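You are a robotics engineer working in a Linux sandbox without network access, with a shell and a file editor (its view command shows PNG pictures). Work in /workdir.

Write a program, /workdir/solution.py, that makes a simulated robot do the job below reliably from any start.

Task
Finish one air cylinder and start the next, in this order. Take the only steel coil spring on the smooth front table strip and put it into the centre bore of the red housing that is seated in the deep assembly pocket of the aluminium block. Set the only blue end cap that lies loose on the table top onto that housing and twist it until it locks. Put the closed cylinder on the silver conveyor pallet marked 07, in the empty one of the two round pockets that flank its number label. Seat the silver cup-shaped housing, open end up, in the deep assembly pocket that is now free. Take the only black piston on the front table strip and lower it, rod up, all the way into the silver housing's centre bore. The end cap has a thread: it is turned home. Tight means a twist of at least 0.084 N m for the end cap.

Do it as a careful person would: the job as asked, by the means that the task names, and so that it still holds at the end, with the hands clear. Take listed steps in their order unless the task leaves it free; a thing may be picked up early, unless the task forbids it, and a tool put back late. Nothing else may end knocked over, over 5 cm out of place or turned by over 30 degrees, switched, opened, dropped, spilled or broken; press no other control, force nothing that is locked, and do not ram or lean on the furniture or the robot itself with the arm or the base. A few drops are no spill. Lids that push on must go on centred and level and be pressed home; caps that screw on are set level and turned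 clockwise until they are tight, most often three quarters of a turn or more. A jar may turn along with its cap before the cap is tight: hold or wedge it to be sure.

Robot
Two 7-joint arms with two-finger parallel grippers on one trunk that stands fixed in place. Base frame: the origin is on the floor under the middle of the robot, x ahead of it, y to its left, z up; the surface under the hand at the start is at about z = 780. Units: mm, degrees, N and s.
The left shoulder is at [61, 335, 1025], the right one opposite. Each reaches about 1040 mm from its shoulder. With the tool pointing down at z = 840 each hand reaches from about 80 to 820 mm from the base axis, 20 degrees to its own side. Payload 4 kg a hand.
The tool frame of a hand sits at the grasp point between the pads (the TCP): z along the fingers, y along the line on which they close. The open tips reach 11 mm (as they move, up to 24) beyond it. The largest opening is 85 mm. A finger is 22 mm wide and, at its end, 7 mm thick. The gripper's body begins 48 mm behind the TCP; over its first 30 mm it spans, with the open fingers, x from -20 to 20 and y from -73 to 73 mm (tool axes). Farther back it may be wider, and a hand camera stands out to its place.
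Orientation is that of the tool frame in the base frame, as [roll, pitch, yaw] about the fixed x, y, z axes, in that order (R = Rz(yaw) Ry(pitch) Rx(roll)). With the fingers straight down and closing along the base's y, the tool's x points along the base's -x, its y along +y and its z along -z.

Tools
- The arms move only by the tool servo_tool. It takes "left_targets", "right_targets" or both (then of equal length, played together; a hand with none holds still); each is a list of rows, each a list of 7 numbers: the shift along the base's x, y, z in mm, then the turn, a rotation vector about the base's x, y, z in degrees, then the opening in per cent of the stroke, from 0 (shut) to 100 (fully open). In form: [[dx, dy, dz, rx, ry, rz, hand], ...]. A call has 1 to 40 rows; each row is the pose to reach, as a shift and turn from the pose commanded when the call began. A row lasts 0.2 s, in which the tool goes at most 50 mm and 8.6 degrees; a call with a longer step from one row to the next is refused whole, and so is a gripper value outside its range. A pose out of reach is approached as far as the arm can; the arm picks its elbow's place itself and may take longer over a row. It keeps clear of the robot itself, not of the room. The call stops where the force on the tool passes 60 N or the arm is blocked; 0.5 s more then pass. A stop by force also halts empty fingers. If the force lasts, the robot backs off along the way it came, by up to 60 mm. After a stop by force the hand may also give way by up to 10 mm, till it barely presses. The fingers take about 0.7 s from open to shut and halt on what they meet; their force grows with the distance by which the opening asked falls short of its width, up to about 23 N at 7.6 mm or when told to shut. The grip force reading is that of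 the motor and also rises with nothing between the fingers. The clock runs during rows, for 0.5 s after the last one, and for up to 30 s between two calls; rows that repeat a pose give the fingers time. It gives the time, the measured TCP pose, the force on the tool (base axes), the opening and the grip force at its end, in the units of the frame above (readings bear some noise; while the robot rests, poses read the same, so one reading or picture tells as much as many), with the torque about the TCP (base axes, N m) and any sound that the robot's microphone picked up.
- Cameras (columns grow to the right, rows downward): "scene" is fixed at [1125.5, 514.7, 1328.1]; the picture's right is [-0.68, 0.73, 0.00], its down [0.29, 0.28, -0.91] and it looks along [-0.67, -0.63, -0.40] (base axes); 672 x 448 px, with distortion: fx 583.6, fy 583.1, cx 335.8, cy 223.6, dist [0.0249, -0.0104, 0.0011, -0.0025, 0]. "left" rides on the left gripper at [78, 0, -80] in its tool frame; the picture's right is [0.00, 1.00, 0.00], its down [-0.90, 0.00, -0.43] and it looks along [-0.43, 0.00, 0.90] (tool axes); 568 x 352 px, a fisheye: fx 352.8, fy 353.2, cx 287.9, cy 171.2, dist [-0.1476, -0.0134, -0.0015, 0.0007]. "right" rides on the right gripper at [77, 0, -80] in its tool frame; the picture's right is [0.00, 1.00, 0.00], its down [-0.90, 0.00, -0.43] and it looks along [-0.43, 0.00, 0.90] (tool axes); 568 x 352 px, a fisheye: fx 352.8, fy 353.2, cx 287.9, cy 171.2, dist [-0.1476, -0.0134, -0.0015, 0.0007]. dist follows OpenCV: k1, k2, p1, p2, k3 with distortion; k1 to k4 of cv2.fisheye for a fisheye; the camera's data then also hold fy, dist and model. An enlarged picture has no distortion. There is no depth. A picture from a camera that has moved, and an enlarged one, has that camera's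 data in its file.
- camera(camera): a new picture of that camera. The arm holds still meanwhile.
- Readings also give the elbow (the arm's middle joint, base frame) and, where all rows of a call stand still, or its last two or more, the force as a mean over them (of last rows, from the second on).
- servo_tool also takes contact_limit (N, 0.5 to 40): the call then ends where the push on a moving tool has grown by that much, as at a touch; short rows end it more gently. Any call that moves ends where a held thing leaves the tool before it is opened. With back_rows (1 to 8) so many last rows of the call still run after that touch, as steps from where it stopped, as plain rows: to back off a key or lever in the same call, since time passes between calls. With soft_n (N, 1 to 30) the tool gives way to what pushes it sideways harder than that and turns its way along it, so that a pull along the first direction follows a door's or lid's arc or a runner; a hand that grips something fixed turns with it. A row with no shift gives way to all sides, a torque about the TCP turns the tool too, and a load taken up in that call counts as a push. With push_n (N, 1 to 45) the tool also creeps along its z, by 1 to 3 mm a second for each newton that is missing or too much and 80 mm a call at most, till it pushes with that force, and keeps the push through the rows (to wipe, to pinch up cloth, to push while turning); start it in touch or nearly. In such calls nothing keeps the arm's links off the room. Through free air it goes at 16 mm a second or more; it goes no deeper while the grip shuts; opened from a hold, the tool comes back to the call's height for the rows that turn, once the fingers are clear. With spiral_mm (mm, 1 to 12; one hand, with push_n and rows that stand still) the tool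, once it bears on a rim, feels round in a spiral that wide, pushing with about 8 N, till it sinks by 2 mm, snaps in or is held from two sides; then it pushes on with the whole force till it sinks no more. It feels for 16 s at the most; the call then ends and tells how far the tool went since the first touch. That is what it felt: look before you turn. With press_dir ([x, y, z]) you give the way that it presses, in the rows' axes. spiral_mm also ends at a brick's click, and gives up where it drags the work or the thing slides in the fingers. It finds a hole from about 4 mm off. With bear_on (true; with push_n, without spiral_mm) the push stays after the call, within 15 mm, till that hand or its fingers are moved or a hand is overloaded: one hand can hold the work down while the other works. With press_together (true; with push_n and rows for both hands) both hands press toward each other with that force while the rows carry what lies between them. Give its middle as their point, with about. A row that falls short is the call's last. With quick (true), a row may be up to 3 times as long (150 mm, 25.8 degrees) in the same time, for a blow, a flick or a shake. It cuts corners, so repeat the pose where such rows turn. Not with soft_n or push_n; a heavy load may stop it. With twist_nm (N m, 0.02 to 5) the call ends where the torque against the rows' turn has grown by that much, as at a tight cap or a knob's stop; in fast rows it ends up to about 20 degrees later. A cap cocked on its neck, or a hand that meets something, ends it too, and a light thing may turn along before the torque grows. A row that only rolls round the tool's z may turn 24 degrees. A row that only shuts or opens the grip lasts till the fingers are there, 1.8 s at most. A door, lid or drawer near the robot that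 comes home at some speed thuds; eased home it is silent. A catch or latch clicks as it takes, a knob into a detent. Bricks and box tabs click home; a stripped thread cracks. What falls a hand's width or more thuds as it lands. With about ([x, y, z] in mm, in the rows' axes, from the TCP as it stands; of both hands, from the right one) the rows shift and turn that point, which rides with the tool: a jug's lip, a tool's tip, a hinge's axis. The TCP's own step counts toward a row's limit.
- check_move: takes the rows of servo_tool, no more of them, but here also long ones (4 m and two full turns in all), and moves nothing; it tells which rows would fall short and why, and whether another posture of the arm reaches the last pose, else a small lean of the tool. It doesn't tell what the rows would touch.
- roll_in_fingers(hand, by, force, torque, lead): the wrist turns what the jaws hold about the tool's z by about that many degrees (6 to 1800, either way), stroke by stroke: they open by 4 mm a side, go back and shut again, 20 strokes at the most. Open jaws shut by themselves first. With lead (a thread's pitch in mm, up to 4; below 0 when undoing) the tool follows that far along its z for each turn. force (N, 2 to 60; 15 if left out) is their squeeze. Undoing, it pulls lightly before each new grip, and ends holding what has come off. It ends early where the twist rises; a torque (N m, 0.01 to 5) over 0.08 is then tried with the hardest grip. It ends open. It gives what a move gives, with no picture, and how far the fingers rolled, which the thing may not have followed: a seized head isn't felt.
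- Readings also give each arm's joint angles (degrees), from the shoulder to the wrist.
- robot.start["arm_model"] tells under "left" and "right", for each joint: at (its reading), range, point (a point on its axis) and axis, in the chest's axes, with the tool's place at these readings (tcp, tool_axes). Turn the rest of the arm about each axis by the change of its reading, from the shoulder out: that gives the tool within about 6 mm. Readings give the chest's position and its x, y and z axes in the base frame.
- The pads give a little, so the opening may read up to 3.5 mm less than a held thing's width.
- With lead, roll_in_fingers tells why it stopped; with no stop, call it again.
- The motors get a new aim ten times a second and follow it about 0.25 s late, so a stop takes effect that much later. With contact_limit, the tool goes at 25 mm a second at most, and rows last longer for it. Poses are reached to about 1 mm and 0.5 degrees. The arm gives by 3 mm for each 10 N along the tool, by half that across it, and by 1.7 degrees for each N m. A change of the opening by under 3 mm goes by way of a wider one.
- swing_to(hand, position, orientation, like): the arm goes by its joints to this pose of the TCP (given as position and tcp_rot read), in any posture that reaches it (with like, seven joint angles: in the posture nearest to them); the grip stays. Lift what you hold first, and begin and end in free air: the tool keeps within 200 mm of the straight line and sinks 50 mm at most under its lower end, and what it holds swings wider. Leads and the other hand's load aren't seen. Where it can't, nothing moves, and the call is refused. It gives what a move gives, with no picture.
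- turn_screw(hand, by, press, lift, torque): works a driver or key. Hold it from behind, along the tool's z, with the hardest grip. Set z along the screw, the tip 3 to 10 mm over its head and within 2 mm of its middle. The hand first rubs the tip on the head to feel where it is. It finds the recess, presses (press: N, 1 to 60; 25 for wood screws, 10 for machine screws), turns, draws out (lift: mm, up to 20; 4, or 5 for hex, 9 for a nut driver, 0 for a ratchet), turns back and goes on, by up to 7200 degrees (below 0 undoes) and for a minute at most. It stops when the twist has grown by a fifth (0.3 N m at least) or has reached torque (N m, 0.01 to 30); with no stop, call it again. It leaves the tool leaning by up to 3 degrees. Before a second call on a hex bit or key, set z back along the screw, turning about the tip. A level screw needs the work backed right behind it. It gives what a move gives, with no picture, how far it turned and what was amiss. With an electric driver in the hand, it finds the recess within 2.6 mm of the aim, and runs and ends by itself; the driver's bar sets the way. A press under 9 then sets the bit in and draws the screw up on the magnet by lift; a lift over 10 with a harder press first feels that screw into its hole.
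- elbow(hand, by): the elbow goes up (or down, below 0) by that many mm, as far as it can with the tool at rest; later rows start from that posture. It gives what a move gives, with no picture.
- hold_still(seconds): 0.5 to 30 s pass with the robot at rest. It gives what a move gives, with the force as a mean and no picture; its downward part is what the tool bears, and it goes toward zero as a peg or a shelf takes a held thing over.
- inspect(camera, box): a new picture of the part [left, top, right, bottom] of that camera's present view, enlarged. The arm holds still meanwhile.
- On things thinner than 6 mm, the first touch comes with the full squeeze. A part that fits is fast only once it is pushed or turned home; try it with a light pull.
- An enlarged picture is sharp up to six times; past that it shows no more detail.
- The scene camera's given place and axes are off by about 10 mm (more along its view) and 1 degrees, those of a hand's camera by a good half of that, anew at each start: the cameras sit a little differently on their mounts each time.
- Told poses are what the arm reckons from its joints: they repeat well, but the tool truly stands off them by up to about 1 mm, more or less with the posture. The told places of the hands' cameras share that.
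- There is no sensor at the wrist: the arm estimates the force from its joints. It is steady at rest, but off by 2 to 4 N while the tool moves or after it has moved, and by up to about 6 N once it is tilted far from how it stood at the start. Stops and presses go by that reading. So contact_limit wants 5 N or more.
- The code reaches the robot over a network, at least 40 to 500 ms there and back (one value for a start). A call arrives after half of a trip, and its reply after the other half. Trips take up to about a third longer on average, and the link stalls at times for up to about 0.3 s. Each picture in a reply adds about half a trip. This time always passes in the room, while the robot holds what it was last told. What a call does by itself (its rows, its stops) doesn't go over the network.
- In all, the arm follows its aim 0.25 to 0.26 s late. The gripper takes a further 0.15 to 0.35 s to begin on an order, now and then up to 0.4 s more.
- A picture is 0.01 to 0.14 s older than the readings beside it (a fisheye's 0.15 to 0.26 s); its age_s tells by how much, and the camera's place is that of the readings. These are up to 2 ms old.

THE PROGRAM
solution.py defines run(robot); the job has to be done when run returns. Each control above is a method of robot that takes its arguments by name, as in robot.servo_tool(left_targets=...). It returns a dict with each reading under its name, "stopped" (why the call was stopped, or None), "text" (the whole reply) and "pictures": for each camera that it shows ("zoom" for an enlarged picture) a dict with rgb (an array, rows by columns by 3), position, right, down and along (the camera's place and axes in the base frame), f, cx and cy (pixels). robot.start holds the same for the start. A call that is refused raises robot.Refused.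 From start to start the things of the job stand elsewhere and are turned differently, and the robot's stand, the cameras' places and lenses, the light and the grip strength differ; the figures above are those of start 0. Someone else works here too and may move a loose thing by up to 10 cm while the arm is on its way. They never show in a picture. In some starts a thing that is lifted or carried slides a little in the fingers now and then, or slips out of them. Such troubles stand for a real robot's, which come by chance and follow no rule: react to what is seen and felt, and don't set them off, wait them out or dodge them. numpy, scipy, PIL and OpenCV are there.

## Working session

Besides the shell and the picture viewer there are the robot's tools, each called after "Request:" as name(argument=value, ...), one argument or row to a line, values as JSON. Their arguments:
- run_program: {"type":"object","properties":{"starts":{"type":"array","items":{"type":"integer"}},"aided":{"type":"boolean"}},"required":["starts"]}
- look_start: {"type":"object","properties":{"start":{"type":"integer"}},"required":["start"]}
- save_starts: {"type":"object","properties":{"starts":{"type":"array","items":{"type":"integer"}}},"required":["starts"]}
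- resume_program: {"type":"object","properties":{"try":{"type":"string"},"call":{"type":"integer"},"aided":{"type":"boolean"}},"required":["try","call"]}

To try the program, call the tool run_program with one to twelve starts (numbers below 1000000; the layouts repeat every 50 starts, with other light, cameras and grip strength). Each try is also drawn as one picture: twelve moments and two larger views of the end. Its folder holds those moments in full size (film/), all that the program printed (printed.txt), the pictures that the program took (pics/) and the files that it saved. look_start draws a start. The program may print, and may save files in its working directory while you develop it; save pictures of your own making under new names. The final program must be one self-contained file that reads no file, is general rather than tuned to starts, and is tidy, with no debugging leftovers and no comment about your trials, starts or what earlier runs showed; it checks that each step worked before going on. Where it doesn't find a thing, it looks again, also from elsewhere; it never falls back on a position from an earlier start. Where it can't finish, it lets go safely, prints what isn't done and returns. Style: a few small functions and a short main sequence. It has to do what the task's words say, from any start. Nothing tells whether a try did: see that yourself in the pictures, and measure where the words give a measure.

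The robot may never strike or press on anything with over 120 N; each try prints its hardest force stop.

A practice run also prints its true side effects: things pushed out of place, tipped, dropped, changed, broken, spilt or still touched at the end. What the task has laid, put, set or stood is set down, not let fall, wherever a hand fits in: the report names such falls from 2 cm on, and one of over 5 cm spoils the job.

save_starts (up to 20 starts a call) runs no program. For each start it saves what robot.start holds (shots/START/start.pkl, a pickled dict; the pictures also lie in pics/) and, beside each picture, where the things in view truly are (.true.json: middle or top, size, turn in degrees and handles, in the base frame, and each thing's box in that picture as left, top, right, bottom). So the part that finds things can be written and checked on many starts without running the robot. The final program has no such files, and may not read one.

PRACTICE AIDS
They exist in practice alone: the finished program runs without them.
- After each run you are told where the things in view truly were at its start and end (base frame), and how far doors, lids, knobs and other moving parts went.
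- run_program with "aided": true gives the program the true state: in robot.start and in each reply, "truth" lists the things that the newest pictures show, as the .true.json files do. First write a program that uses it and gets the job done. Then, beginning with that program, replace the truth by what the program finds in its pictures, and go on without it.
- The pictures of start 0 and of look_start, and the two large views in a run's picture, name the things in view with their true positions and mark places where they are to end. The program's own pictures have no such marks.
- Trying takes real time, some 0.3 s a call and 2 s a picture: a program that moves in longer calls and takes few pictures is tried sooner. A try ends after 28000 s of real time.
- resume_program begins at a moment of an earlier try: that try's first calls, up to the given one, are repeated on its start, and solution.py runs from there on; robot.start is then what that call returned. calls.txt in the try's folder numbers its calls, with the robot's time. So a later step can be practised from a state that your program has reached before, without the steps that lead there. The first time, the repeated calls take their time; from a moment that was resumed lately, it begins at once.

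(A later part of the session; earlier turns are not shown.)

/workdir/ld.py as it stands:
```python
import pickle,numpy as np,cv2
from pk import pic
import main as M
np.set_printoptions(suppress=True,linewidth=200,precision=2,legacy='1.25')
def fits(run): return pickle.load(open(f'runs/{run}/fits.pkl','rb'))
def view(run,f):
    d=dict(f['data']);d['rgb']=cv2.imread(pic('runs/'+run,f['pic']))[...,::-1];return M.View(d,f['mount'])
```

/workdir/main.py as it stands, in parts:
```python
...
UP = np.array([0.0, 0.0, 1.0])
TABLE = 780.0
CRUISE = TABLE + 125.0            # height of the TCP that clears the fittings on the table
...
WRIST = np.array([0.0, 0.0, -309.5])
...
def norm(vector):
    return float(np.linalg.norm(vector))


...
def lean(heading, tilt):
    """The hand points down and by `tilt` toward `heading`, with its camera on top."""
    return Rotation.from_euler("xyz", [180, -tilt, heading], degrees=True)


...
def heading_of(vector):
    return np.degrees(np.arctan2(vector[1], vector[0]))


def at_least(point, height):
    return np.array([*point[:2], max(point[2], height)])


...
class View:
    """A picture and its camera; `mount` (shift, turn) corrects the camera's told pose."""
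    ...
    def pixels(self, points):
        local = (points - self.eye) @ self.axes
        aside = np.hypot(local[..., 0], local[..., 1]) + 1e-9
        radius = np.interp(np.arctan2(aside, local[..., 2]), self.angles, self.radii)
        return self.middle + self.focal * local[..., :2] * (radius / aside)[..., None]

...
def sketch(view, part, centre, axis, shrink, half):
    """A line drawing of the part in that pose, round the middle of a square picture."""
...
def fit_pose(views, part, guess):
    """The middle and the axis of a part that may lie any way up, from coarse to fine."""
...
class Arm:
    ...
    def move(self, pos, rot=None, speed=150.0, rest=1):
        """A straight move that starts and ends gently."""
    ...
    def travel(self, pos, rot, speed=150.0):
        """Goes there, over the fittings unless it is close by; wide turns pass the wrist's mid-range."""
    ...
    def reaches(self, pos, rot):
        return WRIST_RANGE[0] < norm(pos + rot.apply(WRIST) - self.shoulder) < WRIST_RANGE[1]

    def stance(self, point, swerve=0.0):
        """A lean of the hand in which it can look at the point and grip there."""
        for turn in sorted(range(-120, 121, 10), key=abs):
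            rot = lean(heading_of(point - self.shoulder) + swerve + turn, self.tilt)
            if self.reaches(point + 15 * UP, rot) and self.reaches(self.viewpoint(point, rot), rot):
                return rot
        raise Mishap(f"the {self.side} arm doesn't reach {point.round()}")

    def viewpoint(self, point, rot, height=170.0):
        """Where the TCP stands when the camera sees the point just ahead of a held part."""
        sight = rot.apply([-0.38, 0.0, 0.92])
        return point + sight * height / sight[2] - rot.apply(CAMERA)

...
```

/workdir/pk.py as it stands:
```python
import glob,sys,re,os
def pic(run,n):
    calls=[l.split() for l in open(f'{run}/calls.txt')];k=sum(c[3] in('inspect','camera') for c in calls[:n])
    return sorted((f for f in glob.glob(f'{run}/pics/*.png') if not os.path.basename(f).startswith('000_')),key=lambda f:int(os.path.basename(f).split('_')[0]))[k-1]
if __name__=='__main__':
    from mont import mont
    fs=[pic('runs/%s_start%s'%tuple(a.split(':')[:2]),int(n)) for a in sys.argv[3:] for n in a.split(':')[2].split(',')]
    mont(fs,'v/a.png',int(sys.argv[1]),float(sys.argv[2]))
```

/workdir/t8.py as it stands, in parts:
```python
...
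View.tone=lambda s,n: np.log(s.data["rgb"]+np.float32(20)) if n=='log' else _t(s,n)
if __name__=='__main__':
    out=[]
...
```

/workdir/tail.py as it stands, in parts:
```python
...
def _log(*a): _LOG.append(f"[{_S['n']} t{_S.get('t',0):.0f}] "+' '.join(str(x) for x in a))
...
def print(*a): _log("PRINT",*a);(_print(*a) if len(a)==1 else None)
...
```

Request:
run_program(
  starts=[1,2,3,5,6,7,8,13],
  aided=true,
)

```text
start 1: the program ran to its end; ended at 316 s after 194 calls; force stops 0; side effects: cap tipped; picture: runs/028_start1/film.png
truly, at the start (base frame, mm): coil spring middle [472.0, -44.0, 788.0], turned 65.0 degrees; housing in block top [844.0, -152.0, 810.0], turned -90.0 degrees; cylinder housing middle [844.0, -152.0, 819.0], turned -40.0 degrees; rear right pocket of pallet seven top [832.0, 213.0, 936.0], turned -90.0 degrees; cylinder housing middle [466.0, -136.0, 792.0], turned -121.0 degrees; deep assembly pocket top [844.0, -152.0, 807.0], turned -90.0 degrees; piston middle [462.0, -231.0, 790.0], turned -99.0 degrees; housing silver top [466.0, -136.0, 783.0], turned 128.0 degrees; cylinder housing middle [713.0, 213.0, 948.0], turned -35.0 degrees
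truly, at the end (base frame, mm): coil spring middle [770.0, -128.0, 793.0], turned 159.0 degrees; housing in block top [844.0, -152.0, 810.0], turned -90.0 degrees; cylinder housing middle [844.0, -152.0, 819.0], turned -40.0 degrees; rear right pocket of pallet seven top [832.0, 213.0, 936.0], turned -90.0 degrees; cylinder housing middle [700.0, -261.0, 798.0], turned 114.0 degrees; deep assembly pocket top [844.0, -152.0, 807.0], turned -90.0 degrees; piston middle [552.0, -207.0, 790.0], turned -111.0 degrees; housing silver top [702.0, -261.0, 789.0], turned 4.0 degrees; relay middle [592.0, -473.0, 791.0], turned -87.0 degrees; capacitor middle [592.0, -548.0, 796.0], turned -87.0 degrees; circuit board middle [605.0, -510.0, 783.0], turned -87.0 degrees; three-pole terminal block middle [624.0, -512.0, 791.0], turned -87.0 degrees; cylinder housing middle [713.0, 213.0, 948.0], turned -35.0 degrees; two-pole terminal block middle [630.0, -603.0, 787.0], turned -65.0 degrees; conveyor pallet middle [765.0, 246.0, 922.0], turned -90.0 degrees
truly, parts that move: spring slide slides from 0 (shut) to 80 (open) mm: 0 at the start, 0 to 0 on the way, 0 at the end; plate clamp knob turns from 0 (shut) to 360 (open) degrees: 0 at the start, 0 to 0 on the way, 0 at the end; conveyor clamp knob turns from 0 (shut) to 360 (open) degrees: 0 at the start, 0 to 0 on the way, 0 at the end; outer left cupboard door turns from 0 (shut) to 100 (open) degrees: 0 at the start, 0 to 0 on the way, 0 at the end

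start 2: the program ran to its end; ended at 283 s after 185 calls; force stops 0; side effects: cap tipped; picture: runs/028_start2/film.png
truly, at the start (base frame, mm): coil spring middle [474.0, -110.0, 788.0], turned 167.0 degrees; housing in block top [844.0, -202.0, 810.0], turned -90.0 degrees; cylinder housing middle [844.0, -202.0, 819.0], turned -40.0 degrees; rear right pocket of pallet seven top [832.0, 163.0, 936.0], turned -90.0 degrees; cylinder housing middle [488.0, -197.0, 792.0], turned -131.0 degrees; deep assembly pocket top [844.0, -202.0, 807.0], turned -90.0 degrees; piston middle [470.0, -282.0, 790.0], turned -90.0 degrees; housing silver top [488.0, -197.0, 783.0], turned 118.0 degrees
truly, at the end (base frame, mm): coil spring middle [391.0, -97.0, 788.0], turned -162.0 degrees; housing in block top [844.0, -202.0, 810.0], turned -90.0 degrees; cylinder housing middle [844.0, -202.0, 819.0], turned -40.0 degrees; rear right pocket of pallet seven top [832.0, 163.0, 936.0], turned -90.0 degrees; cylinder housing middle [582.0, -249.0, 792.0], turned -119.0 degrees; deep assembly pocket top [844.0, -202.0, 807.0], turned -90.0 degrees; piston middle [753.0, -229.0, 790.0], turned -90.0 degrees; housing silver top [582.0, -249.0, 783.0], turned 130.0 degrees; relay middle [592.0, -523.0, 791.0], turned -87.0 degrees; capacitor middle [592.0, -598.0, 796.0], turned -87.0 degrees; circuit board middle [605.0, -560.0, 783.0], turned -87.0 degrees; three-pole terminal block middle [624.0, -562.0, 791.0], turned -87.0 degrees; cylinder housing middle [713.0, 163.0, 948.0], turned -35.0 degrees; end cap middle [610.0, -191.0, 784.0], turned 13.0 degrees; two-pole terminal block middle [630.0, -653.0, 787.0], turned -65.0 degrees; conveyor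 pallet middle [765.0, 196.0, 922.0], turned -90.0 degrees
truly, parts that move: spring slide slides from 0 (shut) to 80 (open) mm: 0 at the start, 0 to 0 on the way, 0 at the end; plate clamp knob turns from 0 (shut) to 360 (open) degrees: 0 at the start, 0 to 0 on the way, 0 at the end; conveyor clamp knob turns from 0 (shut) to 360 (open) degrees: 0 at the start, 0 to 0 on the way, 0 at the end; outer left cupboard door turns from 0 (shut) to 100 (open) degrees: 0 at the start, 0 to 0 on the way, 0 at the end

start 3: the program ran to its end; ended at 306 s after 181 calls; force stops 0; side effects: none; picture: runs/028_start3/film.png
truly, at the start (base frame, mm): coil spring middle [420.0, -50.0, 788.0], turned -90.0 degrees; housing in block top [794.0, -152.0, 810.0], turned -90.0 degrees; cylinder housing middle [794.0, -152.0, 819.0], turned -40.0 degrees; rear right pocket of pallet seven top [782.0, 213.0, 936.0], turned -90.0 degrees; cylinder housing middle [420.0, -150.0, 792.0], turned -90.0 degrees; deep assembly pocket top [794.0, -152.0, 807.0], turned -90.0 degrees; piston middle [426.0, -213.0, 790.0], turned -118.0 degrees; housing silver top [420.0, -150.0, 783.0], turned 159.0 degrees; cylinder housing middle [663.0, 213.0, 948.0], turned -35.0 degrees
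truly, at the end (base frame, mm): coil spring middle [439.0, 21.0, 788.0], turned -85.0 degrees; housing in block top [794.0, -152.0, 810.0], turned -90.0 degrees; cylinder housing middle [794.0, -152.0, 819.0], turned -40.0 degrees; rear right pocket of pallet seven top [782.0, 213.0, 936.0], turned -90.0 degrees; cylinder housing middle [568.0, 6.0, 800.0], turned 9.0 degrees; deep assembly pocket top [794.0, -152.0, 807.0], turned -90.0 degrees; piston middle [593.0, -172.0, 790.0], turned -65.0 degrees; housing silver top [569.0, -3.0, 800.0], turned 9.0 degrees; relay middle [542.0, -473.0, 791.0], turned -87.0 degrees; capacitor middle [542.0, -548.0, 796.0], turned -87.0 degrees; circuit board middle [555.0, -510.0, 783.0], turned -87.0 degrees; three-pole terminal block middle [574.0, -512.0, 791.0], turned -87.0 degrees; cylinder housing middle [663.0, 213.0, 948.0], turned -35.0 degrees; conveyor pallet middle [715.0, 246.0, 922.0], turned -90.0 degrees; two-pole terminal block middle [580.0, -603.0, 787.0], turned -65.0 degrees; duct cover middle [747.0, -425.0, 809.0], turned -90.0 degrees
truly, parts that move: spring slide slides from 0 (shut) to 80 (open) mm: 0 at the start, 0 to 0 on the way, 0 at the end; plate clamp knob turns from 0 (shut) to 360 (open) degrees: 0 at the start, 0 to 0 on the way, 0 at the end; conveyor clamp knob turns from 0 (shut) to 360 (open) degrees: 0 at the start, 0 to 0 on the way, 0 at the end; outer left cupboard door turns from 0 (shut) to 100 (open) degrees: 0 at the start, 0 to 0 on the way, 0 at the end

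start 5: the program ran to its end; ended at 266 s after 189 calls; force stops 0; side effects: cap tipped; picture: runs/028_start5/film.png
truly, at the start (base frame, mm): coil spring middle [420.0, -13.0, 788.0], turned -90.0 degrees; housing in block top [794.0, -102.0, 810.0], turned -90.0 degrees; cylinder housing middle [794.0, -102.0, 819.0], turned -40.0 degrees; rear right pocket of pallet seven top [782.0, 263.0, 936.0], turned -90.0 degrees; cylinder housing middle [420.0, -113.0, 792.0], turned -90.0 degrees; deep assembly pocket top [794.0, -102.0, 807.0], turned -90.0 degrees; piston middle [416.0, -186.0, 790.0], turned -47.0 degrees; housing silver top [420.0, -113.0, 783.0], turned 159.0 degrees; cylinder housing middle [663.0, 263.0, 948.0], turned -35.0 degrees; relay middle [542.0, -423.0, 791.0], turned -87.0 degrees
truly, at the end (base frame, mm): coil spring middle [404.0, 48.0, 788.0], turned -96.0 degrees; housing in block top [794.0, -102.0, 810.0], turned -90.0 degrees; cylinder housing middle [794.0, -102.0, 819.0], turned -40.0 degrees; rear right pocket of pallet seven top [782.0, 263.0, 936.0], turned -90.0 degrees; cylinder housing middle [750.0, -112.0, 825.0], turned -115.0 degrees; deep assembly pocket top [794.0, -102.0, 807.0], turned -90.0 degrees; piston middle [505.0, -52.0, 787.0], turned 78.0 degrees; housing silver top [750.0, -112.0, 815.0], turned 134.0 degrees; relay middle [542.0, -423.0, 791.0], turned -87.0 degrees; cylinder housing middle [663.0, 263.0, 948.0], turned -35.0 degrees; capacitor middle [542.0, -498.0, 796.0], turned -87.0 degrees; circuit board middle [555.0, -460.0, 783.0], turned -87.0 degrees; three-pole terminal block middle [574.0, -462.0, 791.0], turned -87.0 degrees; conveyor pallet middle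 [715.0, 296.0, 922.0], turned -90.0 degrees; two-pole terminal block middle [580.0, -553.0, 787.0], turned -65.0 degrees; plug-in relay middle [602.0, -655.0, 789.0], turned -70.0 degrees
truly, parts that move: spring slide slides from 0 (shut) to 80 (open) mm: 0 at the start, 0 to 0 on the way, 0 at the end; plate clamp knob turns from 0 (shut) to 360 (open) degrees: 0 at the start, 0 to 0 on the way, 0 at the end; conveyor clamp knob turns from 0 (shut) to 360 (open) degrees: 0 at the start, 0 to 0 on the way, 0 at the end

start 6: the program ran to its end; ended at 266 s after 183 calls; force stops 0; side effects: none; picture: runs/028_start6/film.png
truly, at the start (base frame, mm): coil spring middle [424.0, -31.0, 788.0], turned -116.0 degrees; housing in block top [794.0, -152.0, 810.0], turned -90.0 degrees; cylinder housing middle [794.0, -152.0, 819.0], turned -40.0 degrees; rear right pocket of pallet seven top [782.0, 213.0, 936.0], turned -90.0 degrees; cylinder housing middle [430.0, -150.0, 792.0], turned -90.0 degrees; deep assembly pocket top [794.0, -152.0, 807.0], turned -90.0 degrees; piston middle [436.0, -269.0, 790.0], turned 88.0 degrees; housing silver top [430.0, -150.0, 783.0], turned 159.0 degrees; cylinder housing middle [663.0, 213.0, 948.0], turned -35.0 degrees
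truly, at the end (base frame, mm): coil spring middle [693.0, 22.0, 788.0], turned 98.0 degrees; housing in block top [794.0, -152.0, 810.0], turned -90.0 degrees; cylinder housing middle [794.0, -152.0, 819.0], turned -40.0 degrees; rear right pocket of pallet seven top [782.0, 213.0, 936.0], turned -90.0 degrees; cylinder housing middle [710.0, -262.0, 803.0], turned -30.0 degrees; deep assembly pocket top [794.0, -152.0, 807.0], turned -90.0 degrees; piston middle [610.0, -187.0, 790.0], turned 138.0 degrees; housing silver top [712.0, -269.0, 797.0], turned -156.0 degrees; relay middle [542.0, -473.0, 791.0], turned -87.0 degrees; capacitor middle [542.0, -548.0, 796.0], turned -87.0 degrees; circuit board middle [555.0, -510.0, 783.0], turned -87.0 degrees; three-pole terminal block middle [574.0, -512.0, 791.0], turned -87.0 degrees; cylinder housing middle [663.0, 213.0, 948.0], turned -35.0 degrees; conveyor pallet middle [715.0, 246.0, 922.0], turned -90.0 degrees; two-pole terminal block middle [580.0, -603.0, 787.0], turned -65.0 degrees; duct cover middle [747.0, -425.0, 809.0], turned -90.0 degrees
truly, parts that move: spring slide slides from 0 (shut) to 80 (open) mm: 0 at the start, 0 to 0 on the way, 0 at the end; plate clamp knob turns from 0 (shut) to 360 (open) degrees: 0 at the start, 0 to 0 on the way, 0 at the end; conveyor clamp knob turns from 0 (shut) to 360 (open) degrees: 0 at the start, 0 to 0 on the way, 0 at the end; outer left cupboard door turns from 0 (shut) to 100 (open) degrees: 0 at the start, 0 to 0 on the way, 0 at the end

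start 7: the program ran to its end; ended at 267 s after 190 calls; force stops 0; side effects: none; picture: runs/028_start7/film.png
truly, at the start (base frame, mm): coil spring middle [420.0, -120.0, 788.0], turned -90.0 degrees; housing in block top [794.0, -202.0, 810.0], turned -90.0 degrees; cylinder housing middle [794.0, -202.0, 819.0], turned -40.0 degrees; rear right pocket of pallet seven top [782.0, 163.0, 936.0], turned -90.0 degrees; cylinder housing middle [409.0, -183.0, 792.0], turned -49.0 degrees; deep assembly pocket top [794.0, -202.0, 807.0], turned -90.0 degrees; piston middle [403.0, -291.0, 790.0], turned -66.0 degrees; housing silver top [409.0, -183.0, 783.0], turned -160.0 degrees; cylinder housing middle [663.0, 163.0, 948.0], turned -35.0 degrees; conveyor pallet middle [715.0, 196.0, 922.0], turned -90.0 degrees
truly, at the end (base frame, mm): coil spring middle [744.0, -221.0, 821.0], turned -109.0 degrees; housing in block top [794.0, -202.0, 810.0], turned -90.0 degrees; cylinder housing middle [794.0, -202.0, 819.0], turned -40.0 degrees; rear right pocket of pallet seven top [782.0, 163.0, 936.0], turned -90.0 degrees; cylinder housing middle [703.0, -237.0, 800.0], turned -91.0 degrees; deep assembly pocket top [794.0, -202.0, 807.0], turned -90.0 degrees; piston middle [592.0, -280.0, 788.0], turned -22.0 degrees; housing silver top [713.0, -237.0, 800.0], turned -91.0 degrees; relay middle [542.0, -523.0, 791.0], turned -87.0 degrees; circuit board middle [555.0, -560.0, 783.0], turned -87.0 degrees; three-pole terminal block middle [574.0, -562.0, 791.0], turned -87.0 degrees; capacitor middle [542.0, -598.0, 796.0], turned -87.0 degrees; cylinder housing middle [663.0, 163.0, 948.0], turned -35.0 degrees; conveyor pallet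 middle [715.0, 196.0, 922.0], turned -90.0 degrees; two-pole terminal block middle [580.0, -653.0, 787.0], turned -65.0 degrees; end cap middle [686.0, -295.0, 784.0], turned -52.0 degrees
truly, parts that move: spring slide slides from 0 (shut) to 80 (open) mm: 0 at the start, 0 to 0 on the way, 0 at the end; plate clamp knob turns from 0 (shut) to 360 (open) degrees: 0 at the start, 0 to 0 on the way, 0 at the end; conveyor clamp knob turns from 0 (shut) to 360 (open) degrees: 0 at the start, 0 to 0 on the way, 0 at the end; outer left cupboard door turns from 0 (shut) to 100 (open) degrees: 0 at the start, 0 to 0 on the way, 0 at the end

start 8: the program ran to its end; ended at 224 s after 164 calls; force stops 0; side effects: cap tipped; picture: runs/028_start8/film.png
truly, at the start (base frame, mm): coil spring middle [436.0, 13.0, 788.0], turned -162.0 degrees; housing in block top [794.0, -102.0, 810.0], turned -90.0 degrees; cylinder housing middle [794.0, -102.0, 819.0], turned -40.0 degrees; rear right pocket of pallet seven top [782.0, 263.0, 936.0], turned -90.0 degrees; cylinder housing middle [437.0, -100.0, 792.0], turned -90.0 degrees; deep assembly pocket top [794.0, -102.0, 807.0], turned -90.0 degrees; piston middle [437.0, -200.0, 790.0], turned -90.0 degrees; housing silver top [437.0, -100.0, 783.0], turned 159.0 degrees; cylinder housing middle [663.0, 263.0, 948.0], turned -35.0 degrees; conveyor pallet middle [715.0, 296.0, 922.0], turned -90.0 degrees
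truly, at the end (base frame, mm): coil spring middle [641.0, -156.0, 789.0], turned 11.0 degrees; housing in block top [794.0, -102.0, 810.0], turned -90.0 degrees; cylinder housing middle [794.0, -102.0, 819.0], turned -40.0 degrees; rear right pocket of pallet seven top [782.0, 263.0, 936.0], turned -90.0 degrees; cylinder housing middle [263.0, 33.0, 792.0], turned 24.0 degrees; deep assembly pocket top [794.0, -102.0, 807.0], turned -90.0 degrees; piston middle [406.0, -287.0, 790.0], turned -102.0 degrees; housing silver top [263.0, 33.0, 783.0], turned -87.0 degrees; relay middle [542.0, -423.0, 791.0], turned -87.0 degrees; cylinder housing middle [663.0, 263.0, 948.0], turned -35.0 degrees; capacitor middle [542.0, -498.0, 796.0], turned -87.0 degrees; circuit board middle [555.0, -460.0, 783.0], turned -87.0 degrees; three-pole terminal block middle [574.0, -462.0, 791.0], turned -87.0 degrees; conveyor pallet middle [715.0, 296.0, 922.0], turned -90.0 degrees; two-pole terminal block middle [580.0, -553.0, 787.0], turned -65.0 degrees; plug-in relay middle [602.0, -656.0, 789.0], turned -70.0 degrees
truly, parts that move: spring slide slides from 0 (shut) to 80 (open) mm: 0 at the start, 0 to 0 on the way, 0 at the end; plate clamp knob turns from 0 (shut) to 360 (open) degrees: 0 at the start, 0 to 0 on the way, 0 at the end; conveyor clamp knob turns from 0 (shut) to 360 (open) degrees: 0 at the start, 0 to 0 on the way, 0 at the end; outer left cupboard door turns from 0 (shut) to 100 (open) degrees: 0 at the start, 0 to 0 on the way, 0 at the end

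start 13: the program ran to its end; ended at 291 s after 188 calls; force stops 0; side effects: cap tipped; picture: runs/028_start13/film.png
truly, at the start (base frame, mm): coil spring middle [470.0, -35.0, 788.0], turned -90.0 degrees; housing in block top [844.0, -152.0, 810.0], turned -90.0 degrees; cylinder housing middle [844.0, -152.0, 819.0], turned -40.0 degrees; rear right pocket of pallet seven top [832.0, 213.0, 936.0], turned -90.0 degrees; cylinder housing middle [470.0, -135.0, 792.0], turned -90.0 degrees; deep assembly pocket top [844.0, -152.0, 807.0], turned -90.0 degrees; piston middle [483.0, -189.0, 790.0], turned 99.0 degrees; housing silver top [470.0, -135.0, 783.0], turned 159.0 degrees; cylinder housing middle [713.0, 213.0, 948.0], turned -35.0 degrees
truly, at the end (base frame, mm): coil spring middle [771.0, -189.0, 787.0], turned -141.0 degrees; housing in block top [844.0, -152.0, 810.0], turned -90.0 degrees; cylinder housing middle [844.0, -152.0, 819.0], turned -40.0 degrees; rear right pocket of pallet seven top [832.0, 213.0, 936.0], turned -90.0 degrees; cylinder housing middle [650.0, -186.0, 793.0], turned 80.0 degrees; deep assembly pocket top [844.0, -152.0, 807.0], turned -90.0 degrees; piston middle [525.0, -221.0, 790.0], turned 101.0 degrees; housing silver top [650.0, -185.0, 803.0], turned -169.0 degrees; relay middle [592.0, -473.0, 791.0], turned -87.0 degrees; capacitor middle [592.0, -548.0, 796.0], turned -87.0 degrees; circuit board middle [605.0, -510.0, 783.0], turned -87.0 degrees; three-pole terminal block middle [624.0, -512.0, 791.0], turned -87.0 degrees; cylinder housing middle [713.0, 213.0, 948.0], turned -35.0 degrees; two-pole terminal block middle [630.0, -603.0, 787.0], turned -65.0 degrees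; conveyor pallet middle [765.0, 246.0, 922.0], turned -90.0 degrees; end cap middle [692.0, -242.0, 791.0], turned 151.0 degrees
truly, parts that move: spring slide slides from 0 (shut) to 80 (open) mm: 0 at the start, 0 to 0 on the way, 0 at the end; plate clamp knob turns from 0 (shut) to 360 (open) degrees: 0 at the start, 0 to 0 on the way, 0 at the end; conveyor clamp knob turns from 0 (shut) to 360 (open) degrees: 0 at the start, 0 to 0 on the way, 0 at the end; outer left cupboard door turns from 0 (shut) to 100 (open) degrees: 0 at the start, 0 to 0 on the way, 0 at the end
```

```bash
cd /workdir; for s in 1 2 3 5 6 7 8 13; do echo == $s; grep -E "CAND|pose#|!!|PRINT" runs/028_start$s/log.txt | grep -v "Not done" | sed -E 's/^\[[0-9]+ t[0-9]+\] +//; s/ +/ /g' | cut -c1-130; done
cat > ov.py <<'E'
from ld import *
import glob,sys
def load(pat):
    out=[]
    for f in sorted(glob.glob(f'runs/{pat}/poses.pkl')):
        for k,p in enumerate(pickle.load(open(f,'rb'))[0]):
            p['id']=f.split('/')[1].replace('_start',':')+'#%d'%k;p['V']=[M.View(*v) for v in p['views']];p['P']=next(x for x in (M.SPRING,M.CAP,M.HOUSING,M.PISTON,M.CYLINDER) if x.name==p['part']);out.append(p)
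    return out
def overlay(p,pose,k=1,size=190):
    v=p['V'][k];im=np.float32(v.data['rgb'][...,::-1]);im=np.uint8(np.clip(im*110/im.mean(),0,255));sh=size/im.shape[0];im=cv2.resize(im,(size,size),interpolation=cv2.INTER_AREA)
    if pose is not None:
        s=M.sketch(v,p['P'],pose.centre,pose.axis,sh,size);c=v.pixels(pose.centre)*sh
        s=cv2.warpAffine(s,np.float32([[1,0,c[0]-size],[0,1,c[1]-size]]),(size,size))[...,None]*.6;im=np.uint8(im*(1-s)+s*[0,255,0])
    return cv2.putText(np.ascontiguousarray(im),p['id']+(' %.2f'%pose.quality if pose else ''),(2,12),0,.4,(0,255,255))
def sheet(ims,cols=8):
    ims=ims+[0*ims[0]]*(-len(ims)%cols);cv2.imwrite('v/a.png',np.vstack([np.hstack(ims[i:i+cols]) for i in range(0,len(ims),cols)]))
def one(p): return M.fit_pose(p['V'],p['P'],p['guess'])
if __name__=='__main__':
    from multiprocessing import Pool
    cv2.setNumThreads(1)
    D=sorted(load(sys.argv[1]),key=lambda p:p['part'])
    with Pool(2) as P: R=P.map(one,D)
    sheet([overlay(p,r) for p,r in zip(D,R)])
E
time OMP_NUM_THREADS=1 python3 ov.py '028*'
```

```text
== 1
!! ['heard: thud'] [430.0, 420.0, 1080.4] [747.6, -145.6, 897.5]
!! ['stopped in row 10 (right hand): the held thing left the tool; the commanded pose is now th'] [429.9, 420.1, 1080.5] [690.1, -
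CAND spring 4 0.4 [ 1. 3. -8.] [-74. 24. 793.]
pose#0 [ 768.2 -127.1 795.2] tilt 80 head 85 score 191.9 q 0.49 ([770.0, -128.0, 793.0], 74)
CAND silver housing 2 0.44 [-3. -4. 7.] [-144. -109. 798.]
pose#1 [ 699.5 -261.3 797.1] tilt 15 head 177 score 521.8 q 0.76 ([700.0, -261.0, 798.0], 15)
CAND piston 0 0.86 [ 5. -0. -5.] [-292. -55. 790.]
pose#2 [ 551.9 -206.7 790. ] tilt 1 head 138 score 173.7 q 0.75 ([552.0, -207.0, 790.0], 0)
CAND end cap 0 0.65 [-2. 1. 1.] [-217. 44. 784.]
pose#3 [ 626.4 -108.9 783. ] tilt 170 head 37 score 313.9 q 0.74 ([627.0, -108.0, 784.0], 180)
== 2
!! ['heard: thud'] [430.3, 420.0, 1080.5] [575.9, -229.8, 905.1]
CAND spring 3 0.62 [-5. 4. -3.] [-452. 105. 788.]
pose#0 [389.4 -96.4 787.8] tilt 176 head 172 score 166.6 q 0.77 ([391.0, -97.0, 788.0], 0)
CAND silver housing 0 0.72 [-8. 0. -7.] [-261. -47. 792.]
pose#1 [ 580.2 -248.3 792.6] tilt 1 head -85 score 481.3 q 0.74 ([582.0, -249.0, 792.0], 0)
CAND piston 2 0.6 [ 5. 0. -5.] [-90. -27. 790.]
pose#2 [ 752.1 -229. 790.1] tilt 0 head 0 score 161.0 q 0.71 ([753.0, -229.0, 790.0], 0)
CAND end cap 1 0.61 [8. 4. 1.] [-233. 11. 784.]
pose#3 [ 607.9 -190.8 783.2] tilt 172 head 32 score 299.1 q 0.71 ([610.0, -191.0, 784.0], 180)
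== 3
CAND spring 2 0.66 [-1. 0. -3.] [-354. 173. 788.]
pose#0 [436.9 19.9 786.9] tilt 7 head 35 score 422.1 q 0.79 ([439.0, 21.0, 788.0], 0)
CAND silver housing 1 0.42 [ 4. 5. -15.] [-225. 158. 800.]
pose#1 [566.2 5.7 798.9] tilt 91 head 98 score 124.8 q 0.56 ([568.0, 6.0, 800.0], 90)
CAND piston 0 0.65 [-9. 1. -5.] [-200. -20. 790.]
pose#2 [ 591.6 -171.5 788.8] tilt 0 head 0 score 159.1 q 0.67 ([593.0, -172.0, 790.0], 0)
CAND end cap 0 0.45 [-1. -1. -5.] [-156. -34. 790.]
pose#3 [ 635.9 -186.1 788.5] tilt 19 head 8 score 219.0 q 0.77 ([637.0, -186.0, 790.0], 19)
== 5
CAND spring 2 0.72 [-1. -0. -3.] [-390. 150. 788.]
pose#0 [402.8 47.7 787.5] tilt 7 head 35 score 404.7 q 0.78 ([404.0, 48.0, 788.0], 0)
CAND silver housing 0 0.7 [-3. 2. 0.] [-44. -10. 825.]
pose#1 [ 749.4 -111.1 823.1] tilt 1 head -85 score 486.4 q 0.75 ([750.0, -112.0, 825.0], 0)
CAND piston 0 0.84 [ 4. 2. -2.] [-289. 50. 787.]
pose#2 [504.6 -52.2 787. ] tilt 108 head -16 score 150.3 q 0.72 ([505.0, -52.0, 787.0], 108)
CAND end cap 2 0.4 [-10. 2. 1.] [-93. -66. 784.]
pose#3 [ 700.6 -168.5 782.3] tilt 173 head 19 score 236.7 q 0.63 ([701.0, -168.0, 784.0], 180)
== 6
!! ['stopped in row 6 (right hand): the force on the tool changed by as much as was asked; the '] [430.0, 419.8, 1080.2] [677.3, -
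CAND spring 3 0.27 [ 3. -25. 57.] [-100. 174. 788.]
pose#0 [692.2 23.1 784.9] tilt 86 head 1 score 154.6 q 0.44 ([693.0, 22.0, 788.0], 90)
CAND silver housing 0 0.44 [ 2. -1. 2.] [ -83. -110. 803.]
pose#1 [ 708.5 -262.2 803.7] tilt 48 head 105 score 396.6 q 0.73 ([710.0, -262.0, 803.0], 47)
CAND piston 0 0.67 [ 4. 0. -5.] [-183. -35. 790.]
pose#2 [ 608.4 -186.7 790. ] tilt 1 head 138 score 166.7 q 0.73 ([610.0, -187.0, 790.0], 0)
CAND end cap 0 0.44 [ 29. -45. 21.] [-110. -66. 784.]
pose#3 [ 681.9 -217.9 783.9] tilt 6 head 133 score 220.1 q 0.81 ([683.0, -218.0, 784.0], 0)
== 7
!! ['stopped in row 3 (right hand): the force on the tool changed by as much as was asked; the '] [430.2, 420.0, 1079.9] [680.0, -
CAND spring 0 0.82 [ 3. 2. -6.] [-52. -19. 821.]
pose#0 [ 745.1 -220.8 821.2] tilt 177 head -168 score 394.0 q 0.79 ([744.0, -221.0, 821.0], 0)
CAND silver housing 2 0.27 [-16. 10. -15.] [-93. -35. 800.]
pose#1 [ 704.5 -236.9 801.5] tilt 92 head 180 score 129.9 q 0.48 ([703.0, -237.0, 800.0], 90)
CAND piston 3 0.38 [ 7. 5. 57.] [-204. -78. 788.]
pose#2 [ 614.8 -274. 790.6] tilt 118 head -180 score 23.8 q 0.29 ([592.0, -280.0, 788.0], 103)
CAND end cap 1 0.33 [13. 26. 1.] [-110. -93. 784.]
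pose#3 [ 687.7 -295.2 784.8] tilt 6 head 133 score 166.7 q 0.68 ([686.0, -295.0, 784.0], 0)
== 8
CAND spring 4 0.36 [ 1. 6. -4.] [-154. -53. 789.]
pose#0 [ 642.3 -157.1 787.9] tilt 88 head -80 score 173.3 q 0.48 ([641.0, -156.0, 789.0], 90)
CAND silver housing 2 0.53 [ 27. -15. 53.] [-532. 136. 792.]
!! ['right hand out of reach, approached as far as the arm can: row 10 (row 10: joint 1 at its '] [429.8, 420.0, 1079.9] [315.6, -
CAND piston 0 0.78 [ 2. -3. -5.] [-389. -184. 790.]
!! ['right hand out of reach, approached as far as the arm can: row 5 (row 5: joint 1 at its en'] [429.8, 420.0, 1079.8] [316.2, -
CAND end cap 1 0.54 [-6. 4. -5.] [-211. 5. 790.]
pose#1 [584.8 -99.6 790.4] tilt 162 head -63 score 241.0 q 0.64 ([584.0, -98.0, 790.0], 161)
== 13
!! ['heard: thud'] [429.9, 420.1, 1080.3] [756.9, -179.6, 897.3]
!! ['stopped in row 6 (right hand): the held thing left the tool; the commanded pose is now the'] [429.9, 420.2, 1080.3] [602.2, -
CAND spring 6 0.45 [-1. 6. 8.] [-73. -37. 787.]
pose#0 [ 770.6 -189.6 787.3] tilt 90 head -50 score 191.5 q 0.48 ([771.0, -189.0, 787.0], 90)
CAND silver housing 2 0.34 [20. -5. 2.] [-194. -34. 793.]
pose#1 [ 691.4 -203.4 786.8] tilt 104 head 180 score 115.6 q 0.46 ([650.0, -186.0, 793.0], 178)
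CAND piston 0 0.72 [ 1. -0. -5.] [-319. -69. 790.]
pose#2 [ 524.5 -221.3 790.3] tilt 1 head 138 score 151.9 q 0.81 ([525.0, -221.0, 790.0], 0)
CAND end cap 1 0.42 [-0. 11. -6.] [-152. -90. 791.]
pose#3 [ 691.7 -242.8 788. ] tilt 162 head 22 score 246.3 q 0.65 ([692.0, -242.0, 791.0], 180)
real	1m30.656s
user	2m53.339s
sys	0m0.846s
```

View /workdir/v/a.png

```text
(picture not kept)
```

```bash
cd /workdir && python3 - <<'E'
import pickle
s=pickle.load(open('shots/0/start.pkl','rb'))
m=s['arm_model']['right'];print(m if not isinstance(m,dict) else {k:(v if k!='joints' else [(j['range'],j['point']) for j in v]) for k,v in m.items()})
E
cat > ex12.py <<'E'

def assemble(left, right):
    rng=np.random.default_rng(1);R=[];a=right
    rd=a.read
    def read(r): rd(r);a.j=r['right_joint angles'];a.el=r['right_elbow'];a.txt=[l for l in r['text'].split('\n') if 'reach' in l or 'stopped' in l]
    a.read=read
    def go(tag,p,rot):
        try: a.travel(p,rot,200.);ok=True
        except Mishap: ok=False
        w=p+rot.apply(WRIST)-a.shoulder
        e=rot.as_euler('xyz',degrees=True)
        _log('GO',tag,ok,p.round(),'h',round(e[2]),'t',round(-e[1]),'w',round(norm(w[:2])),round(w[2]),'wb',round(heading_of(w)),np.round(a.j),np.round(a.el),[t[-70:] for t in a.txt] if not ok else '');return ok
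    a.travel(np.array([450.,-170,CRUISE]),lean(-20,25))
    for k in range(45):
        p=np.array([rng.uniform(290,480),rng.uniform(-420,60),TABLE+55]);rot=a.stance(p-40*UP)
        go('view',a.viewpoint(p-40*UP,rot),rot)
        r=lean(rng.uniform(-180,180),rng.choice([-26,-18,0]))
        if a.reaches(p+20*UP,r) and a.reaches(at_least(p,CRUISE),r):
            if go('grip',p+20*UP,r) and k%3==0:
                r=lean(rng.choice([70,90]),rng.choice([0,60,74]));go('spot',np.array([rng.choice([394,444]),rng.choice([-362,-462]),TABLE+45.]),r)
                with suppress(Mishap): a.move(at_least(a.aim,CRUISE))
    yield
E
cat main.py tail.py ex12.py > solution.py
```

```text
{'at': [-41.76, 12.54, -71.99, 73.53, 12.17, 102.29, 152.81], 'range': [[-175.0, 175.0], [-126.0, 126.0], [-175.0, 175.0], [2.0, 145.0], [-175.0, 175.0], [-117.0, 117.0], [-175.0, 175.0]], 'point': [[60.0, -330.0, -128.4], [56.4, -334.0, 0.0], [86.3, -369.2, 205.4], [117.2, -394.2, 412.0], [295.3, -295.7, 457.6], [387.3, -248.3, 480.1], [387.1, -248.1, 312.7]], 'axis': [[0.0, 0.0, 1.0], [0.6661, 0.7459, 0.0], [-0.162, 0.1447, -0.9761], [-0.4865, 0.8489, 0.2066], [-0.8692, -0.4465, -0.2124], [-0.457, 0.8895, 0.0005], [0.0006, -0.0002, 1.0]], 'slides': [False, False, False, False, False, False, False], 'tcp': [387.0, -248.1, 170.6], 'tool_axes': [[-1.0, -0.0001, 0.0006], [-0.0001, 1.0, 0.0002], [-0.0006, 0.0002, -1.0]]}
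```

Request:
run_program(
  starts=[8],
  aided=true,
)

```text
start 8: the program ran to its end; ended at 54 s after 21 calls; force stops 0; side effects: none; picture: runs/029_start8/film.png
truly, at the start (base frame, mm): coil spring middle [436.0, 13.0, 788.0], turned -162.0 degrees; housing in block top [794.0, -102.0, 810.0], turned -90.0 degrees; cylinder housing middle [794.0, -102.0, 819.0], turned -40.0 degrees; rear right pocket of pallet seven top [782.0, 263.0, 936.0], turned -90.0 degrees; cylinder housing middle [437.0, -100.0, 792.0], turned -90.0 degrees; deep assembly pocket top [794.0, -102.0, 807.0], turned -90.0 degrees; piston middle [437.0, -200.0, 790.0], turned -90.0 degrees; housing silver top [437.0, -100.0, 783.0], turned 159.0 degrees; cylinder housing middle [663.0, 263.0, 948.0], turned -35.0 degrees; conveyor pallet middle [715.0, 296.0, 922.0], turned -90.0 degrees
truly, at the end (base frame, mm): coil spring middle [436.0, 13.0, 788.0], turned -162.0 degrees; housing in block top [794.0, -102.0, 810.0], turned -90.0 degrees; cylinder housing middle [794.0, -102.0, 819.0], turned -40.0 degrees; rear right pocket of pallet seven top [782.0, 263.0, 936.0], turned -90.0 degrees; cylinder housing middle [437.0, -100.0, 792.0], turned -90.0 degrees; deep assembly pocket top [794.0, -102.0, 807.0], turned -90.0 degrees; piston middle [437.0, -200.0, 790.0], turned -90.0 degrees; housing silver top [437.0, -100.0, 783.0], turned 159.0 degrees; relay middle [542.0, -423.0, 791.0], turned -87.0 degrees; cylinder housing middle [663.0, 263.0, 948.0], turned -35.0 degrees; capacitor middle [542.0, -498.0, 796.0], turned -87.0 degrees; circuit board middle [555.0, -460.0, 783.0], turned -87.0 degrees; three-pole terminal block middle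 [574.0, -462.0, 791.0], turned -87.0 degrees; conveyor pallet middle [715.0, 296.0, 922.0], turned -90.0 degrees; two-pole terminal block middle [580.0, -553.0, 787.0], turned -65.0 degrees; plug-in relay middle [602.0, -656.0, 789.0], turned -70.0 degrees
Stopped: row 5 steps farther than a row can; nothing moved. Not done: spring into the red housing; end cap on and tight; cylinder onto pallet 07; silver housing into the block; piston into the silver housing.
```

```bash
cd /workdir && grep -c "GO.*True" runs/029_start8/log.txt; grep -E "GO.*(False|spot)" runs/029_start8/log.txt | sed -E 's/^\[[0-9]+ t[0-9]+\] +//; s/ +/ /g; s/\. / /g' | cut -c1-200; grep "GO.*True" runs/029_start8/log.txt | sed -E 's/.* w ([0-9]+) .*wb (-?[0-9]+) \[ *(-?[0-9]+)\..*/\2 \1 \3/' | sort -n | tail -14 | tr '\n' ';'
```

```text
2
49 320 40;49 494 11;
```

```bash
cd /workdir && sed -i 's/a.travel(p,rot,200.)/a.travel(p,rot)/' ex12.py && cat main.py tail.py ex12.py > solution.py
```

```text
(no output)
```

Request:
run_program(
  starts=[8],
  aided=true,
)

```text
start 8: the program ran to its end; ended at 752 s after 302 calls; force stops 0; side effects: none; picture: runs/030_start8/film.png
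truly, at the start (base frame, mm): coil spring middle [436.0, 13.0, 788.0], turned -162.0 degrees; housing in block top [794.0, -102.0, 810.0], turned -90.0 degrees; cylinder housing middle [794.0, -102.0, 819.0], turned -40.0 degrees; rear right pocket of pallet seven top [782.0, 263.0, 936.0], turned -90.0 degrees; cylinder housing middle [437.0, -100.0, 792.0], turned -90.0 degrees; deep assembly pocket top [794.0, -102.0, 807.0], turned -90.0 degrees; piston middle [437.0, -200.0, 790.0], turned -90.0 degrees; housing silver top [437.0, -100.0, 783.0], turned 159.0 degrees; cylinder housing middle [663.0, 263.0, 948.0], turned -35.0 degrees; conveyor pallet middle [715.0, 296.0, 922.0], turned -90.0 degrees
truly, at the end (base frame, mm): coil spring middle [442.0, 90.0, 788.0], turned -166.0 degrees; housing in block top [794.0, -102.0, 810.0], turned -90.0 degrees; cylinder housing middle [794.0, -102.0, 819.0], turned -40.0 degrees; rear right pocket of pallet seven top [782.0, 263.0, 936.0], turned -90.0 degrees; cylinder housing middle [437.0, -100.0, 792.0], turned -90.0 degrees; deep assembly pocket top [794.0, -102.0, 807.0], turned -90.0 degrees; piston middle [437.0, -200.0, 790.0], turned -90.0 degrees; housing silver top [437.0, -100.0, 783.0], turned 159.0 degrees; relay middle [542.0, -423.0, 791.0], turned -87.0 degrees; cylinder housing middle [663.0, 263.0, 948.0], turned -35.0 degrees; capacitor middle [542.0, -498.0, 796.0], turned -87.0 degrees; circuit board middle [555.0, -460.0, 783.0], turned -87.0 degrees; three-pole terminal block middle [574.0, -462.0, 791.0], turned -87.0 degrees; conveyor pallet middle [715.0, 296.0, 922.0], turned -90.0 degrees; two-pole terminal block middle [580.0, -553.0, 787.0], turned -65.0 degrees; plug-in relay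 middle [602.0, -656.0, 789.0], turned -70.0 degrees
truly, parts that move: outer left cupboard door turns from 0 (shut) to 100 (open) degrees: 0 at the start, 0 to 0 on the way, 0 at the end
```

```bash
cd /workdir && L=runs/030_start8/log.txt; grep -c "GO.*True" $L;grep -c "GO.*False" $L; grep -E "GO" $L | sed -E 's/^\[[0-9]+ t[0-9]+\] +//; s/ +/ /g; s/\. / /g' | cut -c1-190 | head -42
```

```text
74
28
GO view True [358 3 860.] h 49 t 25 w 320 115 wb 49 [ 40 23 -10 128 37 6 -36.] [ 188 -229 1413.] 
GO grip True [387 36 855.] h -128 t 0 w 494 140 wb 49 [ 11 64 -79 92 64 80 135.] [ 431 -271 1215.] 
GO spot True [ 394 -462 825.] h 90 t 0 w 356 110 wb -21 [-62 43 -61 119 52 50 60.] [ 185 -586 1334.] 
GO view True [ 405 -213 860.] h -14 t 25 w 266 115 wb 35 [ 36 18 2 137 67 19 -111.] [ 168 -258 1425.] 
GO grip True [ 447 -224 855.] h 18 t -18 w 498 124 wb 16 [ -9 46 -41 92 26 72 -23.] [ 353 -383 1322.] 
GO view True [252 -58 860.] h 0 t 25 w 284 115 wb 78 [ 67 20 -13 134 56 35 -128.] [ 121 -201 1421.] 
GO grip True [295 -58 855.] h 14 t 0 w 363 140 wb 50 [ 18 30 -42 118 29 43 -65.] [ 257 -272 1392.] 
GO view True [ 402 -252 860.] h -31 t 25 w 274 115 wb 33 [ 19 20 -16 135 64 31 -123.] [ 195 -290 1421.] 
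GO grip True [ 440 -274 855.] h -17 t -26 w 509 108 wb 2 [-26 52 -51 90 24 77 -46.] [ 352 -484 1286.] 
GO spot True [ 394 -362 825.] h 90 t 0 w 334 110 wb -5 [-53 54 -77 123 63 62 31.] [ 255 -604 1278.] 
GO view True [ 315 -253 860.] h -71 t 25 w 296 115 wb 44 [ 16 25 -36 131 46 54 -158.] [ 232 -289 1407.] 
GO grip False [ 329 -294 855.] h 90 t -26 w 320 108 wb 33 [ -48 6 -88 145 55 31 -100.] [ 76 -365 1444.] [' 4 at its end (1 is at the shoulder); short by 2.0 mm and 7.0 degrees)']
GO view True [354 17 860.] h 50 t 25 w 328 115 wb 50 [ 5 42 -65 125 87 39 -79.] [ 335 -314 1343.] 
GO grip True [382 51 855.] h 166 t -26 w 459 108 wb 66 [ 26 60 -72 101 81 86 45.] [ 387 -179 1242.] 
GO view True [ 384 -157 860.] h -5 t 25 w 270 115 wb 44 [ 1 31 -57 135 82 46 -125.] [ 269 -336 1390.] 
GO grip True [ 428 -160 855.] h -80 t 0 w 406 140 wb 25 [ -10 39 -53 109 40 52 -143.] [ 317 -385 1353.] 
GO spot True [ 444 -362 825.] h 70 t 0 w 384 110 wb -4 [-50 65 -85 114 69 75 10.] [ 293 -629 1207.] 
GO view True [ 271 -106 860.] h -20 t 25 w 286 115 wb 72 [ 31 31 -55 133 63 58 -152.] [ 246 -227 1388.] 
GO grip True [ 312 -121 855.] h 100 t -18 w 388 124 wb 53 [ 7 55 -76 114 57 84 -9.] [ 398 -297 1273.] 
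GO view True [376 -11 860.] h 46 t 25 w 321 115 wb 46 [ -0 42 -66 126 87 39 -80.] [ 335 -341 1343.] 
GO grip True [406 20 855.] h -166 t 0 w 496 140 wb 46 [ 7 73 -91 91 72 90 96.] [ 458 -290 1156.] 
GO view True [ 362 -349 860.] h -70 t 25 w 278 115 wb 23 [ -16 28 -49 133 61 54 -150.] [ 244 -390 1399.] 
GO grip True [ 377 -390 855.] h 51 t -18 w 377 124 wb 3 [-43 51 -73 115 56 80 -7.] [ 292 -558 1292.] 
GO spot True [ 394 -462 825.] h 90 t 74 w 540 -115 wb -52 [-85 108 -94 81 34 95 91.] [ 81 -731 899.] 
GO view False [301 -38 860.] h 29 t 25 w 266 115 wb 62 [-83 59 -86 145 54 16 15.] [ 91 -687 1245.] ['4 at its end (1 is at the shoulder); short by 12.0 mm and 2.0 degrees)']
GO grip False [339 -17 855.] h 3 t 0 w 423 140 wb 49 [-82 59 -88 145 58 16 9.] [ 97 -687 1245.] ['4 at its end (1 is at the shoulder); short by 10.0 mm and 3.0 degrees)']
GO view True [ 401 -320 860.] h -42 t 25 w 264 115 wb 23 [ 1 20 -25 136 67 34 -127.] [ 203 -334 1420.] 
GO grip True [ 433 -349 855.] h 115 t -18 w 339 124 wb 12 [-35 48 -74 122 71 72 38.] [ 307 -516 1311.] 
GO view True [386 -70 860.] h 39 t 25 w 289 115 wb 39 [ 9 25 -38 132 81 16 -79.] [ 234 -309 1408.] 
GO grip True [420 -42 855.] h -111 t -18 w 383 124 wb 32 [ 14 29 -23 115 1 22 -145.] [ 259 -285 1393.] 
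GO spot True [ 394 -362 825.] h 90 t 60 w 445 -45 wb -42 [-82 105 -96 104 47 77 71.] [ 104 -737 925.] 
GO view True [419 -35 860.] h 40 t 25 w 337 115 wb 40 [ 19 27 -27 124 61 14 -58.] [ 241 -275 1401.] 
GO grip True [452 -7 855.] h 136 t -26 w 516 108 wb 55 [ 25 54 -54 89 66 82 38.] [ 370 -192 1274.] 
GO view True [ 353 -254 860.] h -52 t 25 w 279 115 wb 41 [ 26 20 -16 134 51 40 -137.] [ 190 -272 1421.] 
GO grip True [ 380 -288 855.] h -177 t 0 w 322 140 wb 8 [133 -43 102 127 54 56 118.] [ 264 -528 1335.] 
GO view True [394 -47 860.] h 41 t 25 w 309 115 wb 41 [175 -32 124 130 85 26 -78.] [ 282 -333 1383.] 
GO grip True [427 -19 855.] h -79 t -18 w 444 124 wb 30 [ 175 -42 132 106 20 38 -127.] [ 336 -336 1343.] 
GO spot True [ 444 -462 825.] h 70 t 0 w 404 110 wb -18 [114 -64 97 114 69 74 27.] [ 224 -668 1214.] 
GO view True [412 12 860.] h 45 t 25 w 363 115 wb 45 [175 -49 108 121 87 47 -74.] [ 374 -343 1305.] 
GO grip True [443 43 855.] h -126 t -26 w 404 108 wb 41 [173 -70 90 115 95 66 121.] [ 452 -368 1173.] 
GO view True [ 417 -214 860.] h -4 t 25 w 259 115 wb 30 [ 154 -35 110 139 88 47 -114.] [ 278 -419 1374.] 
GO grip True [ 460 -217 855.] h 32 t -18 w 509 124 wb 19 [160 -65 102 92 55 94 -33.] [ 420 -448 1208.] 
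```

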